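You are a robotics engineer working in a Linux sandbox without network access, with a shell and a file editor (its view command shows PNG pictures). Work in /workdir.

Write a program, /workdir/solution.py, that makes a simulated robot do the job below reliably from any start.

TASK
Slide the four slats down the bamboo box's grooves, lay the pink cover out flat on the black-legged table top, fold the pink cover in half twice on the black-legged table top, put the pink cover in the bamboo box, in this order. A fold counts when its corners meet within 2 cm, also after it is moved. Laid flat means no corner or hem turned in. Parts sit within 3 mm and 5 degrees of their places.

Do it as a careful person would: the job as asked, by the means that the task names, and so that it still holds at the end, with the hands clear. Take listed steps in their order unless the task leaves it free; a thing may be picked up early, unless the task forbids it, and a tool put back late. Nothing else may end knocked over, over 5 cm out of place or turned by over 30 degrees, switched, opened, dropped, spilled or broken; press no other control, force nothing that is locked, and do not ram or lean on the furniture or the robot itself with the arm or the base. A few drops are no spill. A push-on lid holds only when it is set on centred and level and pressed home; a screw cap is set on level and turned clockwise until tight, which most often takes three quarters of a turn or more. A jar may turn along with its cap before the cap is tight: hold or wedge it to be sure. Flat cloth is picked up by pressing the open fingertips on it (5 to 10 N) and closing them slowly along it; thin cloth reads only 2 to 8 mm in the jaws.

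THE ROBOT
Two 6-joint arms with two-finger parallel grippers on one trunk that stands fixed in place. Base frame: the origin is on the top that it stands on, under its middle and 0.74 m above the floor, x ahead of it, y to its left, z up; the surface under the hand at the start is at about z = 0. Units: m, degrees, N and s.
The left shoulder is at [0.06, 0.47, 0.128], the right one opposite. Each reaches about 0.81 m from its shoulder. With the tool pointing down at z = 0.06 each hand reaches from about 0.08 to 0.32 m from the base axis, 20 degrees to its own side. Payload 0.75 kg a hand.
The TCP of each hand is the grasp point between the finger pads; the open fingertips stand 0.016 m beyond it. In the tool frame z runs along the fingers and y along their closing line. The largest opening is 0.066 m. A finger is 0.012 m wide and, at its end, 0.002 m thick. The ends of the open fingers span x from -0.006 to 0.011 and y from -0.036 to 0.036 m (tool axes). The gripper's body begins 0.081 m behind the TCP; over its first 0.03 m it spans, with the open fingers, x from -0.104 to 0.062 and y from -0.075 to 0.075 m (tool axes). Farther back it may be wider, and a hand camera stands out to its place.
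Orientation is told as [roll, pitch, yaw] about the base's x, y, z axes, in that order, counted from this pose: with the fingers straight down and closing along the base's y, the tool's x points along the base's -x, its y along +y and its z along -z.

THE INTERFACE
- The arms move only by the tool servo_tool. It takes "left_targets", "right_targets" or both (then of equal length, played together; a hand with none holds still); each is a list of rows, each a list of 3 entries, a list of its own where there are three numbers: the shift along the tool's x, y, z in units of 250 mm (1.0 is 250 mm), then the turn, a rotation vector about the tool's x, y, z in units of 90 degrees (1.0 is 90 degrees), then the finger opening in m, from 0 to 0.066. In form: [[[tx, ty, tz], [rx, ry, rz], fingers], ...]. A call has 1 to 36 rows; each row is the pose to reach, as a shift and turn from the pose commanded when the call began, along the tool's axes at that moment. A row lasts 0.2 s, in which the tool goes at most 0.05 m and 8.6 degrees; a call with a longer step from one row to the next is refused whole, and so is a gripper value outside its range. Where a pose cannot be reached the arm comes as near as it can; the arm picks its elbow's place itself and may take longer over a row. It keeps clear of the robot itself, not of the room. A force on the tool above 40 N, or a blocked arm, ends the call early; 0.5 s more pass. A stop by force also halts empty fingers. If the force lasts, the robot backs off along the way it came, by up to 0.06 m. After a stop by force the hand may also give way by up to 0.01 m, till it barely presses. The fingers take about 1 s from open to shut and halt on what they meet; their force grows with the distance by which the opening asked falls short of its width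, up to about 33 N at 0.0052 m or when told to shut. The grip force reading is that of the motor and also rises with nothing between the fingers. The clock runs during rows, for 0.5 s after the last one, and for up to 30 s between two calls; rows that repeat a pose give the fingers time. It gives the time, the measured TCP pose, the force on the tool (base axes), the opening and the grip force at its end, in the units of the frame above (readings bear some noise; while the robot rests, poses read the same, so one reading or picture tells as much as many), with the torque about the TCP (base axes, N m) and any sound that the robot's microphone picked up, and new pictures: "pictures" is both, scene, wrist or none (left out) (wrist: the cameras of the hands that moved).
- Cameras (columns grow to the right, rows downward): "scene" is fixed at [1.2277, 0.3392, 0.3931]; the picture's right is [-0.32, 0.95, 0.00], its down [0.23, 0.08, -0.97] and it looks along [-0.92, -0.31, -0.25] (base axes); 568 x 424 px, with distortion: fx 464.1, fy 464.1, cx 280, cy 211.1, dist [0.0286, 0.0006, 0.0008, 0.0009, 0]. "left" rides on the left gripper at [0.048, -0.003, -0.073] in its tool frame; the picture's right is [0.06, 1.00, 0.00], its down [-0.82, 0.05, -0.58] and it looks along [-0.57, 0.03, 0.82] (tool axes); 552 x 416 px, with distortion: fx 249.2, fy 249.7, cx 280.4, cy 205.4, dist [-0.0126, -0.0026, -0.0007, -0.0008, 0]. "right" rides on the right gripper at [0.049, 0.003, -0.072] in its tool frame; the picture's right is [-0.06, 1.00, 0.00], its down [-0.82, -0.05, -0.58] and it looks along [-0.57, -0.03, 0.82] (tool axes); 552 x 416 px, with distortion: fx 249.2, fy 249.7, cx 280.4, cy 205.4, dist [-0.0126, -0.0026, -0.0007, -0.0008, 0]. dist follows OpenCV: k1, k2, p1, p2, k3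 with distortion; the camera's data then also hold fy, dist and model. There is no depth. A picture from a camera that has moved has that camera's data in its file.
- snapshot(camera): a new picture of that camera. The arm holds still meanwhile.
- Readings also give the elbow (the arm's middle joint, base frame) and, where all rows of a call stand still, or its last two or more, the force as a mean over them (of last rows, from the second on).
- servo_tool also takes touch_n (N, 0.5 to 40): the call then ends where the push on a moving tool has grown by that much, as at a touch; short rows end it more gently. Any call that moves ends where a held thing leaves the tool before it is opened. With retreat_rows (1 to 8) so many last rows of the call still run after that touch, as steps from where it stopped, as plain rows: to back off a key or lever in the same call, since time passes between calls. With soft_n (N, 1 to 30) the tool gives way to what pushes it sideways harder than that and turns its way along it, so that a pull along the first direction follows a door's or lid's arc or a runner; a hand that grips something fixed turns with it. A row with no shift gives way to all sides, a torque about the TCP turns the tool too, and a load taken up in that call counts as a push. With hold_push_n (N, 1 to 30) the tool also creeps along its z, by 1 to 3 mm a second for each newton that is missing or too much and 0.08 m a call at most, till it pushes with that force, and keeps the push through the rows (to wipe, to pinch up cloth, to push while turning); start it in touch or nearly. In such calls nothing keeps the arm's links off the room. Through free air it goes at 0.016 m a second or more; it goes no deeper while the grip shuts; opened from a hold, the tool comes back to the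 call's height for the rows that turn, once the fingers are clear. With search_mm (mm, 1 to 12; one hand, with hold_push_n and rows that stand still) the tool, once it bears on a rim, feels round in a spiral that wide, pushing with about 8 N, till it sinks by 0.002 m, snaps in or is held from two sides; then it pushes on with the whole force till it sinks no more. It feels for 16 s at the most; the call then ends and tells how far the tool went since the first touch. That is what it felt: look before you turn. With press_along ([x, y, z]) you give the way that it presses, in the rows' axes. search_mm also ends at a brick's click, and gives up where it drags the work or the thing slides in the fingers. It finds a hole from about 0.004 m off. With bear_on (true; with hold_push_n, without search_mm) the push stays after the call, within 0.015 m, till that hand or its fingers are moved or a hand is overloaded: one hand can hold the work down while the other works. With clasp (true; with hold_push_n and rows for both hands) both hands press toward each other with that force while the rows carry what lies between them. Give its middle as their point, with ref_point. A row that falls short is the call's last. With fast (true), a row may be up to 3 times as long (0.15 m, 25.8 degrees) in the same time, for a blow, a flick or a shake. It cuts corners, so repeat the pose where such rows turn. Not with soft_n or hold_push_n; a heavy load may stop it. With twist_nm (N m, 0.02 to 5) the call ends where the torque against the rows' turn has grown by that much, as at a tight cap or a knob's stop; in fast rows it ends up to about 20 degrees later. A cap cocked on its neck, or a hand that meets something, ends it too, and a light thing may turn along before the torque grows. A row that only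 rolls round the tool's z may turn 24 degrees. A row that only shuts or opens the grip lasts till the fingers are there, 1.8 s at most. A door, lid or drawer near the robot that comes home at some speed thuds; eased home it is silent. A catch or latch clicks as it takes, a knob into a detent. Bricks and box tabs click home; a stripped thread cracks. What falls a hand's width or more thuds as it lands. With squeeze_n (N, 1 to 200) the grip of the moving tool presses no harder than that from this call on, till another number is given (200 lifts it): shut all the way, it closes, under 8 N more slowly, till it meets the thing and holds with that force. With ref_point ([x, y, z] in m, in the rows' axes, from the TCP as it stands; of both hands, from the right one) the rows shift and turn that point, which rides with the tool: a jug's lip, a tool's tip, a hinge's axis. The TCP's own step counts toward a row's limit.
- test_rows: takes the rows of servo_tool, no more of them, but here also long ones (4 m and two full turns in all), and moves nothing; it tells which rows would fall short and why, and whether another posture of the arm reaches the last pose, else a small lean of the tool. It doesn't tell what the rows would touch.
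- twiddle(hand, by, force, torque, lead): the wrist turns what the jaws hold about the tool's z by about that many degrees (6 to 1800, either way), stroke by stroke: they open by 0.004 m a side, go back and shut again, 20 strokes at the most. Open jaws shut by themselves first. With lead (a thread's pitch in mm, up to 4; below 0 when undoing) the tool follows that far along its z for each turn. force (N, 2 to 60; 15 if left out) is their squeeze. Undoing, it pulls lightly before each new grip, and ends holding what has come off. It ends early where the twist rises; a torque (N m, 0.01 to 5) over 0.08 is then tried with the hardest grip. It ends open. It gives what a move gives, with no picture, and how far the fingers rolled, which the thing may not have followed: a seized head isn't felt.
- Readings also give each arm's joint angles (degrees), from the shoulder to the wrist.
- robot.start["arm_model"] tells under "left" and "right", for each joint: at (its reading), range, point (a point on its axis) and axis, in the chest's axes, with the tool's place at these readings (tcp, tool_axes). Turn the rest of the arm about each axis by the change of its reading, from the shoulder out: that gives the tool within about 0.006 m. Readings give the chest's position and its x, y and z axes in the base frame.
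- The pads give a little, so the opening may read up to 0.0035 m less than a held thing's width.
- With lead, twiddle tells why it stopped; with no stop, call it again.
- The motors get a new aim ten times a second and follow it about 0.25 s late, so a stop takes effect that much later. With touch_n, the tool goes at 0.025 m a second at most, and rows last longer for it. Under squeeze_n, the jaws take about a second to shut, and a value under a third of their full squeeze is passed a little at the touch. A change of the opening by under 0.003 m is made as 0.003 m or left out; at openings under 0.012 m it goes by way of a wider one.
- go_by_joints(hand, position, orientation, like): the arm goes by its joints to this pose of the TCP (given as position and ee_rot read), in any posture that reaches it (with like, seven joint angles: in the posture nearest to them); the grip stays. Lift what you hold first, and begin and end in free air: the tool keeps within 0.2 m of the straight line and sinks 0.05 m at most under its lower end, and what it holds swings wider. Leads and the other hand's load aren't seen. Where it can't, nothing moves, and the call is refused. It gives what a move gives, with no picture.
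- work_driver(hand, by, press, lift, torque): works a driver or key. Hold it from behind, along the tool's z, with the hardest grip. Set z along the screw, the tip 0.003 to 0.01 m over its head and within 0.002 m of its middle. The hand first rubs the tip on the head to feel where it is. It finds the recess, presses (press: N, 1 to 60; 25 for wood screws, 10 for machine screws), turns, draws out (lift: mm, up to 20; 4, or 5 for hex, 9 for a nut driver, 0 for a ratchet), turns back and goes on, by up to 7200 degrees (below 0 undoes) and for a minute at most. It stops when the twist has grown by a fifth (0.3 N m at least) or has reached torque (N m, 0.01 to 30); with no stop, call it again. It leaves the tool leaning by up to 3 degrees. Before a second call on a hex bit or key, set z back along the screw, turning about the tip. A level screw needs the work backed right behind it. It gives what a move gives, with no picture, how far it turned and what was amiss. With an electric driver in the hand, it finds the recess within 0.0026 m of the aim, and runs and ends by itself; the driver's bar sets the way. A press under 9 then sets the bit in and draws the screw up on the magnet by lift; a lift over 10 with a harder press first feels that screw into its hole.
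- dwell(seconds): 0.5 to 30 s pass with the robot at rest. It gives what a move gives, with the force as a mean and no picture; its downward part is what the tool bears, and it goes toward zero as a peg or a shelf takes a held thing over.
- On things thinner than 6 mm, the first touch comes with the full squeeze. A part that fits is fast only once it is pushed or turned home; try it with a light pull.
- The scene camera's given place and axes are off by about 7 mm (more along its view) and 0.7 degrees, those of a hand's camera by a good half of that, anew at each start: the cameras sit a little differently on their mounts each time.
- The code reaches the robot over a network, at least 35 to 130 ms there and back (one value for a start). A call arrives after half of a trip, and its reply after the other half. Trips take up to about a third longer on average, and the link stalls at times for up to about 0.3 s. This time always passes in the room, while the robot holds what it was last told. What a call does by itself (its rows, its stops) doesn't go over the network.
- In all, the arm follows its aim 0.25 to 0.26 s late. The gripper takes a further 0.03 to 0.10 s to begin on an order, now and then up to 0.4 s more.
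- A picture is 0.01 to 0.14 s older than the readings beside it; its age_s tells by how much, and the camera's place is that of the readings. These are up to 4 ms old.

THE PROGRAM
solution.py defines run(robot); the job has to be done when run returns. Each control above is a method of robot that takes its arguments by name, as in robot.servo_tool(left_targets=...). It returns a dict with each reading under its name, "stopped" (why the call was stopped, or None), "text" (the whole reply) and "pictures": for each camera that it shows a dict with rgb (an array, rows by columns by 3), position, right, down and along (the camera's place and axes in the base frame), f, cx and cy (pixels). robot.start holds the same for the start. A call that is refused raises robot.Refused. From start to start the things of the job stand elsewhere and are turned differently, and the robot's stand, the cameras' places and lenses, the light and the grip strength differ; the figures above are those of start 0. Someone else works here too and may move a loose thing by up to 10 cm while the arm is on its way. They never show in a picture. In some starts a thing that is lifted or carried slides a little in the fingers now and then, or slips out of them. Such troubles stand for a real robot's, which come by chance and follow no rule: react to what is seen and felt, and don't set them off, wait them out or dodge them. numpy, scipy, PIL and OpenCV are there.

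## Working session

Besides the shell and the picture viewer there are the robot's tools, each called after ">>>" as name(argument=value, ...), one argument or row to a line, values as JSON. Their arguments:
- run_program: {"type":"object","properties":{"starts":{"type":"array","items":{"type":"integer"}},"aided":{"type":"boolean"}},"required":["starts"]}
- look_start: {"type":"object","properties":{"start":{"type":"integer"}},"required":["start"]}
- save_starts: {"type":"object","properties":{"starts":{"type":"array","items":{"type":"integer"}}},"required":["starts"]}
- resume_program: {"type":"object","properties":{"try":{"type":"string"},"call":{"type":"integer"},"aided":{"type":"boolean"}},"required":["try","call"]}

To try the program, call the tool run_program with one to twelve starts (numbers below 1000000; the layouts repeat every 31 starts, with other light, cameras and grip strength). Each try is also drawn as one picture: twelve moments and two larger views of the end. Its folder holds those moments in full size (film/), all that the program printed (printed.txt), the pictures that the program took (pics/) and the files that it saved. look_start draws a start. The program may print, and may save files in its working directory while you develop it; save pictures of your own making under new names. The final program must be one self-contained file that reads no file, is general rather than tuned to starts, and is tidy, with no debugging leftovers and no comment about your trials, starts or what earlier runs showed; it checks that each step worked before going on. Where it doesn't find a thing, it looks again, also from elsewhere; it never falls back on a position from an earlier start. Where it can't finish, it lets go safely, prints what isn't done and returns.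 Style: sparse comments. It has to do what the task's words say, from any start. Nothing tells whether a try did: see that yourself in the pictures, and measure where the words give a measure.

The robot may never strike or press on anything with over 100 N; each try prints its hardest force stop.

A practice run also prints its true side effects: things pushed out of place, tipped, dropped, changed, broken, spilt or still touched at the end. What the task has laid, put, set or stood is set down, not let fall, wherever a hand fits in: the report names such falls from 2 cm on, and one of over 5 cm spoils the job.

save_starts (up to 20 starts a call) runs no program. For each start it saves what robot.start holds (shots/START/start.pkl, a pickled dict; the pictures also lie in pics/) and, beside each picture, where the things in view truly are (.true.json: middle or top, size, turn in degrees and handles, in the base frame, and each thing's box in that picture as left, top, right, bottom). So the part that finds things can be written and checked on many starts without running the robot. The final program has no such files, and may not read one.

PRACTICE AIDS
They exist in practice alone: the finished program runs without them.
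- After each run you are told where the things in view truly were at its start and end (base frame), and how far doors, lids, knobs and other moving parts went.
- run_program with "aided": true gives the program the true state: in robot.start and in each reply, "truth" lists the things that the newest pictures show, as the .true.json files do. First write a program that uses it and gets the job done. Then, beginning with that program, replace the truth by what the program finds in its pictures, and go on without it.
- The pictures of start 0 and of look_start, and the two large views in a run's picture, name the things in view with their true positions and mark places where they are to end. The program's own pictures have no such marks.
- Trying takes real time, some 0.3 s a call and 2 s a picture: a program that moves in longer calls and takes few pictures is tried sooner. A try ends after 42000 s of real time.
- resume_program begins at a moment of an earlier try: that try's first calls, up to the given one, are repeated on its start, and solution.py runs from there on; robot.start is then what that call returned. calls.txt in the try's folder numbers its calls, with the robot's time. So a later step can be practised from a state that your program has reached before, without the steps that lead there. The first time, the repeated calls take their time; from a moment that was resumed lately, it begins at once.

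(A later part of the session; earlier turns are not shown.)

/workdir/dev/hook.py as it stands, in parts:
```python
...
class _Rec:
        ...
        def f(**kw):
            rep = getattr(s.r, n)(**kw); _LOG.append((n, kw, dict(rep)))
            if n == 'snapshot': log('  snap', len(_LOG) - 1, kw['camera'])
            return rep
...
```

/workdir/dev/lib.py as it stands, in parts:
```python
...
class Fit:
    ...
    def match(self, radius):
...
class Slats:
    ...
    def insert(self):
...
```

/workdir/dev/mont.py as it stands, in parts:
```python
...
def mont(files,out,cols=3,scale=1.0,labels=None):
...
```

>>> run_program(
  starts=[29,30,0,1,2,3],
  aided=true,
)

```text
start 29: the program ran to its end; ended at 857 s after 436 calls; force stops 0; side effects: none; picture: runs/053_start29/film.png
truly, at the start (base frame, m): side slat middle [0.357, 0.356, 0.034], turned 3.0 degrees; side slat middle [0.36, 0.306, 0.034], turned 3.0 degrees; side slat middle [0.363, 0.256, 0.034], turned 3.0 degrees; side slat middle [0.365, 0.206, 0.034], turned 3.0 degrees; pink cover middle [0.355, -0.059, 0.021], its own corners [[0.281, 0.054, 0.04], [0.318, -0.106, 0.003], [0.369, -0.193, 0.003], [0.449, 0.079, 0.01]], 32% lying open; bamboo box top [0.305, -0.4, 0.009], turned 0.0 degrees; slat insert middle [0.361, 0.281, 0.012], turned -87.0 degrees; bamboo box middle [0.305, -0.4, 0.031], turned -90.0 degrees; yellow t-shirt middle [0.594, -0.5, 0.035], its own corners (two of the hem, then the upper outer ends) [[0.513, -0.495, 0.002], [0.589, -0.477, 0.001], [0.61, -0.598, 0.001], [0.533, -0.427, 0.003]], the middle of its top edge [0.686, -0.552, 0.002], 17% lying open
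truly, at the end (base frame, m): side slat middle [0.357, 0.356, 0.034], turned 3.0 degrees; side slat middle [0.36, 0.306, 0.034], turned 3.0 degrees; side slat middle [0.363, 0.256, 0.034], turned 3.0 degrees; side slat middle [0.365, 0.206, 0.034], turned 3.0 degrees; pink cover middle [0.229, -0.038, 0.012], its own corners [[0.132, -0.125, 0.003], [0.141, -0.127, 0.027], [0.134, -0.122, 0.014], [0.135, -0.121, 0.009]], 26% lying open; black-legged table top top [0.29, -0.05, 0.0], turned -90.0 degrees; bamboo box top [0.305, -0.4, 0.009], turned 0.0 degrees; slat insert middle [0.361, 0.281, 0.012], turned -87.0 degrees; bamboo box middle [0.305, -0.4, 0.031], turned -90.0 degrees

start 30: the program ran to its end; ended at 844 s after 442 calls; force stops 0; side effects: none; picture: runs/053_start30/film.png
truly, at the start (base frame, m): side slat middle [0.307, 0.341, 0.034], turned 20.0 degrees; side slat middle [0.325, 0.295, 0.034], turned 20.0 degrees; side slat middle [0.342, 0.248, 0.034], turned 20.0 degrees; side slat middle [0.359, 0.201, 0.034], turned 20.0 degrees; pink cover middle [0.355, -0.059, 0.021], its own corners [[0.281, 0.054, 0.04], [0.318, -0.106, 0.003], [0.369, -0.193, 0.003], [0.449, 0.079, 0.01]], 32% lying open; black-legged table top top [0.29, -0.05, 0.0], turned -90.0 degrees; bamboo box top [0.305, -0.4, 0.009], turned 0.0 degrees; bamboo box middle [0.305, -0.4, 0.031], turned -90.0 degrees; yellow t-shirt middle [0.594, -0.5, 0.035], its own corners (two of the hem, then the upper outer ends) [[0.513, -0.495, 0.002], [0.589, -0.477, 0.001], [0.61, -0.598, 0.001], [0.533, -0.427, 0.003]], the middle of its top edge [0.686, -0.552, 0.002], 17% lying open; slat insert middle [0.333, 0.271, 0.012], turned -70.0 degrees
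truly, at the end (base frame, m): side slat middle [0.307, 0.376, 0.034], turned 20.0 degrees; side slat middle [0.324, 0.329, 0.034], turned 20.0 degrees; side slat middle [0.341, 0.282, 0.034], turned 20.0 degrees; side slat middle [0.358, 0.235, 0.034], turned 20.0 degrees; pink cover middle [0.221, -0.041, 0.012], its own corners [[0.137, -0.13, 0.025], [0.128, -0.127, 0.015], [0.132, -0.132, 0.011], [0.133, -0.136, 0.003]], 26% lying open; black-legged table top top [0.29, -0.05, 0.0], turned -90.0 degrees; bamboo box top [0.305, -0.4, 0.009], turned 0.0 degrees; slat insert middle [0.332, 0.306, 0.012], turned -70.0 degrees; bamboo box middle [0.305, -0.4, 0.031], turned -90.0 degrees

start 0: the program ran to its end; ended at 997 s after 505 calls; force stops 0; side effects: none; picture: runs/053_start0/film.png
truly, at the start (base frame, m): side slat middle [0.304, 0.346, 0.034], turned -12.0 degrees; side slat middle [0.293, 0.298, 0.034], turned -12.0 degrees; side slat middle [0.282, 0.249, 0.034], turned -12.0 degrees; side slat middle [0.271, 0.2, 0.034], turned -12.0 degrees; pink cover middle [0.355, -0.059, 0.021], its own corners [[0.281, 0.054, 0.04], [0.318, -0.106, 0.003], [0.369, -0.193, 0.003], [0.449, 0.079, 0.01]], 32% lying open; bamboo box top [0.305, -0.4, 0.009], turned 0.0 degrees; bamboo box middle [0.305, -0.4, 0.031], turned -90.0 degrees; slat insert middle [0.288, 0.273, 0.012], turned -102.0 degrees; yellow t-shirt middle [0.594, -0.5, 0.035], its own corners (two of the hem, then the upper outer ends) [[0.513, -0.495, 0.002], [0.589, -0.477, 0.001], [0.61, -0.598, 0.001], [0.533, -0.427, 0.003]], the middle of its top edge [0.686, -0.552, 0.002], 17% lying open
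truly, at the end (base frame, m): side slat middle [0.282, 0.374, 0.034], turned -5.0 degrees; side slat middle [0.278, 0.324, 0.034], turned -5.0 degrees; side slat middle [0.274, 0.274, 0.034], turned -5.0 degrees; side slat middle [0.27, 0.224, 0.034], turned -5.0 degrees; pink cover middle [0.214, -0.041, 0.012], its own corners [[0.122, -0.131, 0.015], [0.117, -0.126, 0.011], [0.12, -0.129, 0.003], [0.128, -0.127, 0.029]], 26% lying open; black-legged table top top [0.29, -0.05, 0.0], turned -90.0 degrees; bamboo box top [0.305, -0.4, 0.009], turned 0.0 degrees; slat insert middle [0.276, 0.299, 0.012], turned -95.0 degrees; bamboo box middle [0.305, -0.4, 0.031], turned -90.0 degrees

start 1: the program ran to its end; ended at 799 s after 417 calls; force stops 0; side effects: none; picture: runs/053_start1/film.png
truly, at the start (base frame, m): side slat middle [0.386, 0.354, 0.034], turned -4.0 degrees; side slat middle [0.383, 0.304, 0.034], turned -4.0 degrees; side slat middle [0.379, 0.254, 0.034], turned -4.0 degrees; side slat middle [0.376, 0.204, 0.034], turned -4.0 degrees; pink cover middle [0.355, -0.059, 0.021], its own corners [[0.281, 0.054, 0.04], [0.318, -0.106, 0.003], [0.369, -0.193, 0.003], [0.449, 0.079, 0.01]], 32% lying open; black-legged table top top [0.29, -0.05, 0.0], turned -90.0 degrees; bamboo box top [0.305, -0.4, 0.009], turned 0.0 degrees; bamboo box middle [0.305, -0.4, 0.031], turned -90.0 degrees; yellow t-shirt middle [0.594, -0.5, 0.035], its own corners (two of the hem, then the upper outer ends) [[0.513, -0.495, 0.002], [0.589, -0.477, 0.001], [0.61, -0.598, 0.001], [0.533, -0.427, 0.003]], the middle of its top edge [0.686, -0.552, 0.002], 17% lying open; slat insert middle [0.381, 0.279, 0.012], turned -94.0 degrees
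truly, at the end (base frame, m): side slat middle [0.386, 0.354, 0.034], turned -4.0 degrees; side slat middle [0.383, 0.304, 0.034], turned -4.0 degrees; side slat middle [0.379, 0.254, 0.034], turned -4.0 degrees; side slat middle [0.376, 0.204, 0.034], turned -4.0 degrees; pink cover middle [0.218, -0.033, 0.012], its own corners [[0.136, -0.125, 0.025], [0.139, -0.125, 0.017], [0.129, -0.12, 0.011], [0.131, -0.131, 0.005]], 27% lying open; black-legged table top top [0.29, -0.05, 0.0], turned -90.0 degrees; bamboo box top [0.305, -0.4, 0.009], turned 0.0 degrees; slat insert middle [0.381, 0.279, 0.012], turned -94.0 degrees; bamboo box middle [0.305, -0.4, 0.031], turned -90.0 degrees

start 2: the program ran to its end; ended at 963 s after 471 calls; force stops 0; side effects: none; picture: runs/053_start2/film.png
truly, at the start (base frame, m): side slat middle [0.296, 0.347, 0.034], turned 19.0 degrees; side slat middle [0.313, 0.3, 0.034], turned 19.0 degrees; side slat middle [0.329, 0.252, 0.034], turned 19.0 degrees; side slat middle [0.345, 0.205, 0.034], turned 19.0 degrees; pink cover middle [0.355, -0.059, 0.021], its own corners [[0.281, 0.054, 0.04], [0.318, -0.106, 0.003], [0.369, -0.193, 0.003], [0.449, 0.079, 0.01]], 32% lying open; black-legged table top top [0.29, -0.05, 0.0], turned -90.0 degrees; bamboo box top [0.305, -0.4, 0.009], turned 0.0 degrees; slat insert middle [0.321, 0.276, 0.012], turned -71.0 degrees; bamboo box middle [0.305, -0.4, 0.031], turned -90.0 degrees; yellow t-shirt middle [0.594, -0.5, 0.035], its own corners (two of the hem, then the upper outer ends) [[0.513, -0.495, 0.002], [0.589, -0.477, 0.001], [0.61, -0.598, 0.001], [0.533, -0.427, 0.003]], the middle of its top edge [0.686, -0.552, 0.002], 17% lying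 open
truly, at the end (base frame, m): side slat middle [0.296, 0.384, 0.034], turned 19.0 degrees; side slat middle [0.312, 0.336, 0.034], turned 19.0 degrees; side slat middle [0.328, 0.289, 0.034], turned 19.0 degrees; side slat middle [0.344, 0.241, 0.034], turned 19.0 degrees; pink cover middle [0.216, -0.039, 0.012], its own corners [[0.131, -0.134, 0.014], [0.14, -0.127, 0.031], [0.124, -0.131, 0.005], [0.122, -0.129, 0.011]], 27% lying open; black-legged table top top [0.29, -0.05, 0.0], turned -90.0 degrees; bamboo box top [0.305, -0.4, 0.009], turned 0.0 degrees; slat insert middle [0.32, 0.313, 0.012], turned -71.0 degrees; bamboo box middle [0.305, -0.4, 0.031], turned -90.0 degrees

start 3: the program ran to its end; ended at 1031 s after 522 calls; force stops 0; side effects: none; picture: runs/053_start3/film.png
truly, at the start (base frame, m): side slat middle [0.319, 0.346, 0.034], turned -3.0 degrees; side slat middle [0.317, 0.296, 0.034], turned -3.0 degrees; side slat middle [0.314, 0.246, 0.034], turned -3.0 degrees; side slat middle [0.312, 0.196, 0.034], turned -3.0 degrees; pink cover middle [0.355, -0.059, 0.021], its own corners [[0.281, 0.054, 0.04], [0.318, -0.106, 0.003], [0.369, -0.193, 0.003], [0.449, 0.079, 0.01]], 32% lying open; black-legged table top top [0.29, -0.05, 0.0], turned -90.0 degrees; bamboo box top [0.305, -0.4, 0.009], turned 0.0 degrees; slat insert middle [0.316, 0.271, 0.012], turned -93.0 degrees; bamboo box middle [0.305, -0.4, 0.031], turned -90.0 degrees; yellow t-shirt middle [0.594, -0.5, 0.035], its own corners (two of the hem, then the upper outer ends) [[0.513, -0.495, 0.002], [0.589, -0.477, 0.001], [0.61, -0.598, 0.001], [0.533, -0.427, 0.003]], the middle of its top edge [0.686, -0.552, 0.002], 17%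 lying open
truly, at the end (base frame, m): side slat middle [0.319, 0.346, 0.034], turned -3.0 degrees; side slat middle [0.317, 0.296, 0.034], turned -3.0 degrees; side slat middle [0.314, 0.246, 0.034], turned -3.0 degrees; side slat middle [0.312, 0.196, 0.034], turned -3.0 degrees; pink cover middle [0.222, -0.04, 0.012], its own corners [[0.132, -0.13, 0.003], [0.129, -0.125, 0.008], [0.124, -0.126, 0.016], [0.138, -0.133, 0.026]], 27% lying open; black-legged table top top [0.29, -0.05, 0.0], turned -90.0 degrees; bamboo box top [0.305, -0.4, 0.009], turned 0.0 degrees; slat insert middle [0.316, 0.271, 0.012], turned -93.0 degrees; bamboo box middle [0.305, -0.4, 0.031], turned -90.0 degrees
```

```bash
cd /workdir && python3 dev/fs.py 053; grep -l Traceback runs/053*/dbg.txt; cat > dev/mv.py <<'E'
import glob,re,ast,numpy as np,sys
np.set_printoptions(precision=1,suppress=True,linewidth=200)
A={}
for d in sorted(glob.glob(f'runs/{sys.argv[1]}*')):
    for l in open(d+'/dbg.txt'):
        m=re.match(r'TRUE (\S+) (\[\[.*\]\])',l)
        if not m: continue
        k=re.sub(r'flat\d+','flat',m[1]); c=np.array(ast.literal_eval(m[2]),float)
        if k=='flat': mm=c.mean(0); o=np.argsort([(np.degrees(np.arctan2(*(p-mm)[1::-1]))-90)%360 for p in c]); base=c[o[:2]]; idx=o[:2]
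        elif k=='turned': idx=o[[0,3]]; base=c[idx]
        elif k[:-1] in('bit','apex','down','fold'): A.setdefault(k,[]).append((c[idx]-base)[:,:2].ravel())
for k,v in A.items(): print(k,np.mean(v,0),np.std(v,0))
E
python3 dev/mv.py 053; grep -h "^FOLDED" runs/053*/dbg.txt | awk '{print $2":"$4}' | sort | tr '\n' ' '
```

```text
053_0 0.008 L | 1: L4,4 R2,12 ~5,6 4,7 ~6.6 ~12.6 | 2: -3,3 -6,3 6,-2 [13] ~6,8 11,-5 ~13.3
053_0 SLIP SLIP 0 fLLLLL | 1: L5,5 R-5,14 ~6,7 -2,5 ~9.4 ~16.4 | 2: -7,5 -14,2 -6,12 [14] ~1,4 8,-4 ~14.0
053_0 0.004 LL | 1: L7,-1 R2,13 ~8,2 3,10 ~5.0 ~8.8 | 2: 2,6 1,7 18,8 [20] ~8,7 17,5 ~20.8
053_0 SLIP 0.008 LLL | 1: L3,2 R-6,16 ~7,3 -2,10 ~3.5 ~18.2 | 2: -3,3 2,-2 8,2 [11] ~7,9 11,-3 ~13.1 
053_1 0.008 L | 1: L3,-1 R2,11 ~5,2 2,6 ~4.3 ~10.8 | 2: 1,3 -6,7 8,4 [14] ~1,6 11,-1 ~15.0
053_1 0 LL | 1: L8,9 R-3,14 ~6,8 0,9 ~11.1 ~12.1 | 2: -7,6 1,6 7,11 [15] ~6,6 15,2 ~17.9
053_1 0.004 LL | 1: L6,0 R1,14 ~10,2 2,10 ~5.4 ~12.5 | 2: -1,5 1,2 9,0 [11] ~3,5 11,-8 ~8.9
053_1 SLIP SLIP 0.008 LLL | 1: L9,2 R1,25 ~14,2 7,17 ~10.3 ~22.1 | 2: -2,11 8,6 5,6 [11] ~4,4 12,-11 ~9.0 
053_2 0.008 L | 1: L3,4 R-1,11 ~3,5 2,4 ~5.5 ~11.7 | 2: -3,3 -6,4 7,0 [14] ~12,7 13,-1 ~15.5
053_2 0 LLL | 1: L9,6 R4,14 ~15,7 11,12 ~13.0 ~13.7 | 2: -5,10 4,15 10,12 [16] ~8,4 19,-4 ~18.1
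053_2 0.004 LffLLL | 1: L3,4 R-6,13 ~4,5 3,6 ~2.5 ~14.9 | 2: -5,2 -12,7 4,9 [16] ~7,6 13,3 ~15.8
053_2 0.008 LL | 1: L2,2 R-3,15 ~6,5 0,12 ~0.0 ~18.3 | 2: -2,2 7,-3 16,4 [18] ~4,5 18,-4 ~17.0 
053_3 0 LL | 1: L-1,6 R-3,9 ~3,7 1,7 ~2.0 ~11.2 | 2: -6,-2 -11,-3 4,-4 [15] ~7,8 11,0 ~17.1
053_3 0.004 LfffL | 1: L1,0 R-3,10 ~4,2 -3,7 ~3.9 ~10.2 | 2: 1,-2 -8,1 4,1 [12] ~8,7 9,3 ~14.4
053_3 0.008 LLL | 1: L7,-1 R-5,14 ~5,1 -2,10 ~4.3 ~13.8 | 2: 0,4 -9,2 2,4 [11] ~7,6 9,-3 ~12.7
053_3 0 LLL | 1: L4,3 R2,7 ~11,3 6,5 ~7.9 ~6.5 | 2: -3,5 -8,4 6,-3 [16] ~-1,6 10,-7 ~17.6 
053_29 0.004 L | 1: L-1,2 R1,7 ~3,3 1,3 ~2.5 ~9.4 | 2: -1,-2 -10,7 5,3 [16] ~2,6 9,2 ~17.1
053_29 0.008 LLL | 1: L4,2 R4,16 ~13,4 12,15 ~6.2 ~14.1 | 2: -1,6 1,2 6,-6 [14] ~0,5 13,-11 ~12.1
053_29 0 LLL | 1: L3,4 R-1,7 ~5,6 1,5 ~7.8 ~4.9 | 2: -3,3 -11,6 4,1 [16] ~4,6 9,-2 ~18.7
053_29 SLIP 0.004 LLLL | 1: L4,-3 R1,13 ~12,1 11,10 ~6.4 ~11.2 | 2: 3,4 2,3 9,-2 [9] ~5,5 7,-10 ~8.6 
053_30 0.004 L | 1: L9,-1 R1,11 ~13,2 -1,8 ~9.8 ~10.0 | 2: 1,9 0,-5 10,-8 [19] ~11,9 14,-13 ~12.7
053_30 0.008 LLL | 1: L12,0 R-3,14 ~17,2 0,8 ~14.3 ~11.1 | 2: -1,13 7,1 22,3 [25] ~4,6 21,-12 ~21.5
053_30 SLIP 0 LL | 1: L20,1 R0,12 ~20,-1 2,8 ~18.8 ~8.9 | 2: -1,20 -8,8 -1,4 [20] ~5,5 -2,-16 ~12.6
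053_30 0.004 LLL | 1: L6,2 R4,14 ~7,4 8,13 ~6.0 ~13.9 | 2: -1,4 -5,9 4,6 [10] ~7,7 8,-1 ~7.4 
1 0 7 med [ 5.1  4.9 -1.1 12. ] sd [6.4 2.2 2.9 3.2]
1 0.004 8 med [ 5.   0.   1.  12.9] sd [3.1 2.2 3.  2.5]
1 0.008 9 med [ 3.7  2.  -0.9 13.9] sd [3.5 1.8 3.4 4.1]
est1 24 med [6.7 2.9 1.9 8.1] sd [5.1 2.4 4.3 3.4]
est2 24 med [ 5.5  5.9 10.9 -3.3] sd [3.  1.4 4.5 5.8]
fold2 0 7 med [-5.   5.  -8.   6.   4.   4.  15.6] sd [2.2 6.6 6.3 5.2 5.  6.5 1.8]
fold2 0.004 8 med [ 0.   4.  -2.5  5.   7.   2.  13.8] sd [2.3 3.6 5.4 4.4 4.6 5.3 3.8]
fold2 0.008 9 med [-2.   3.   1.   2.   7.   3.  13.6] sd [1.4 4.4 6.4 3.1 6.1 3.8 4.4]
t 24 med [ -2.    4.5 -12.    1. ] sd [2.5 4.4 3.2 3.6]
bit1 [ 2.   0.5  2.5 -0.7] [2.2 1.1 2.7 1.3]
apex1 [ 2.   0.5  2.5 -0.7] [2.2 1.2 2.7 1.3]
down1 [ 1.5  0.2  2.5 -0.6] [2.  1.1 2.6 1.3]
fold1 [ 1.5  0.5  2.5 -0.8] [2.  1.3 2.7 1.2]
bit2 [ 6.7 -0.4  6.7  0. ] [1.5 1.4 1.5 1.5]
apex2 [ 6.7 -0.4  6.7  0. ] [1.5 1.4 1.5 1.5]
down2 [ 3.5 -0.1  3.6 -0.2] [1.7 1.5 1.5 1.6]
fold2 [ 3.3 -0.3  3.2 -0.7] [1.6 1.4 1.6 1.9]
1:0.779 1:0.79 1:0.803 1:0.805 1:0.81 1:0.813 1:0.821 1:0.822 1:0.827 1:0.836 1:0.837 1:0.839 1:0.843 1:0.85 1:0.85 1:0.85 1:0.853 1:0.859 1:0.865 1:0.866 1:0.867 1:0.872 1:0.872 1:0.89 2:0.833 2:0.843 2:0.849 2:0.849 2:0.85 2:0.852 2:0.869 2:0.877 2:0.88 2:0.882 2:0.883 2:0.886 2:0.887 2:0.887 2:0.89 2:0.894 2:0.897 2:0.898 2:0.9 2:0.906 2:0.907 2:0.908 2:0.908 2:0.914 
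```

```bash
cd /workdir && cat > dev/f2.py <<'E'
import glob,re,ast,numpy as np,sys
sys.path.insert(0,'dev'); from mont import mont
rows=[]
for d in sorted(glob.glob(f'runs/{sys.argv[1]}*')):
    T={}; n=0; key=lambda f:int(f.split('/d_')[1].split('_')[0])
    ims=[sorted(glob.glob(d+f'/d_*{k}*.png'),key=key) for k in('top_turned','down2','top_fold2')]
    for l in open(d+'/dbg.txt'):
        l=l.replace('np.float64','')
        if l.startswith('PINCH'): P=ast.literal_eval(l[6:])
        if l.startswith('DOWN'): D=ast.literal_eval(l[5:])
        m=re.match(r'TRUE (\S+) (\[\[.*\]\])',l)
        if not m: continue
        k=re.sub(r'flat\d+','flat',m[1]); T[k]=np.array(ast.literal_eval(m[2]))
        if k=='flat': c=T[k]; mm=c.mean(0); o=np.argsort([(np.degrees(np.arctan2(*(p-mm)[1::-1]))-90)%360 for p in c])[[0,3,2,1]]
        if k=='fold2':
            t,dn,a=T['turned'][o],T['down2'][o],T['fold2'][o]
            rows.append(((a[3]-a[0])[0],f"{d.split('start')[1]:2} n{(t[1]-t[0])[:2]} f{(t[2]-t[3])} len {(t[3]-t[0])[0]} mv {(dn[0]-t[0])[0]} {(a[0]-t[0])[0]} down {(dn[2]-dn[0])} {(dn[3]-dn[0])} fin {(a[2]-a[0])} {(a[3]-a[0])} w {P[1][1]*1e3:.1f} {D[1][0]*1e3:.1f}",[x[n] for x in ims if len(x)>n])); n+=1
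rows.sort(key=lambda r:r[0])
for r in rows: print(re.sub(r'\[ +','[',re.sub(' +',' ',r[1])))
fs=[f for r in rows[-3:]+rows[:1] for f in r[2]]; mont(fs,'/tmp/a.png',6,0.7,[f.split('start')[1][:2] for f in fs])
E
python3 dev/f2.py 053
```

```text
0 n[-6 6] f[-13 -4 16] len 376 mv 4 4 down [20 9 52] [33 14 22] fin [-14 2 8] [-6 12 23] w 6.5 6.1
30 n[-2 19] f[-11 1 8] len 376 mv 4 4 down [28 10 50] [35 8 43] fin [-8 8 7] [-1 4 13] w 8.3 7.5
3 n[1 6] f[-13 -5 11] len 380 mv 6 5 down [26 4 55] [38 4 32] fin [-9 2 13] [2 4 24] w 7.3 6.6
2 n[-4 3] f[-12 -5 6] len 377 mv 5 5 down [26 10 50] [37 8 24] fin [-12 7 11] [4 9 26] w 7.8 6.3
29 n[-2 3] f[-8 1 11] len 376 mv 4 4 down [27 10 58] [38 2 32] fin [-11 6 11] [4 1 24] w 8.4 6.3
3 n[-5 -1] f[-8 -2 11] len 378 mv 4 3 down [24 2 55] [38 0 28] fin [-11 -3 11] [4 -4 25] w 8.6 6.6
3 n[1 0] f[-10 -3 11] len 378 mv 6 5 down [28 6 54] [40 2 30] fin [-8 1 12] [4 1 20] w 8.6 6.6
30 n[-2 5] f[-12 5 6] len 377 mv 5 5 down [27 6 49] [37 8 27] fin [-5 9 12] [4 6 22] w 6.3 6.0
1 n[-1 9] f[-23 2 9] len 376 mv 6 6 down [29 11 38] [38 7 24] fin [8 6 12] [5 6 20] w 8.5 6.2
29 n[-2 -1] f[-7 2 10] len 375 mv 4 4 down [30 5 46] [37 -1 22] fin [-10 7 8] [5 3 22] w 9.1 6.3
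0 n[-3 4] f[-11 5 16] len 378 mv 3 3 down [31 3 47] [39 -2 24] fin [-6 3 11] [6 -2 21] w 8.3 6.5
29 n[-1 4] f[-13 6 10] len 372 mv 4 4 down [30 0 36] [39 -2 22] fin [1 2 9] [6 -6 18] w 8.4 6.6
3 n[-3 5] f[-7 4 5] len 375 mv 4 3 down [32 5 51] [40 -2 29] fin [-8 4 13] [6 -3 23] w 8.8 6.6
1 n[-8 7] f[-13 -1 -1] len 374 mv 1 1 down [28 9 52] [34 14 50] fin [1 6 13] [7 11 18] w 7.7 7.2
2 n[-3 3] f[-11 0 7] len 378 mv 4 3 down [28 4 47] [39 0 22] fin [-6 4 11] [7 0 21] w 7.4 6.3
0 n[-2 4] f[-13 -5 11] len 377 mv -1 -1 down [32 -2 50] [44 3 27] fin [2 -2 12] [8 2 26] w 7.9 6.8
1 n[0 4] f[-8 4 17] len 375 mv 2 2 down [32 8 43] [42 2 21] fin [-6 7 8] [8 4 19] w 9.0 6.4
1 n[0 7] f[-13 2 17] len 377 mv 4 4 down [33 5 50] [44 5 27] fin [1 2 11] [9 0 26] w 8.6 6.7
29 n[2 3] f[-11 3 9] len 375 mv 2 2 down [36 4 48] [44 -2 29] fin [2 3 11] [9 -2 24] w 6.6 6.3
2 n[-5 10] f[-13 6 6] len 377 mv 3 3 down [30 7 39] [34 5 34] fin [4 15 10] [10 12 19] w 6.7 4.1
30 n[2 9] f[-11 1 16] len 378 mv 3 4 down [34 -1 50] [44 -2 30] fin [0 -5 7] [10 -8 19] w 8.5 6.8
2 n[-1 2] f[-15 -3 17] len 379 mv 3 3 down [32 4 43] [42 9 22] fin [7 -3 9] [16 4 26] w 7.4 5.6
0 n[2 7] f[-13 4 9] len 378 mv 4 4 down [34 15 43] [38 7 30] fin [1 7 17] [18 8 19] w 7.2 5.4
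30 n[-2 13] f[-13 -2 16] len 377 mv 0 0 down [32 1 48] [41 6 34] fin [7 1 7] [22 3 19] w 6.8 6.1
```

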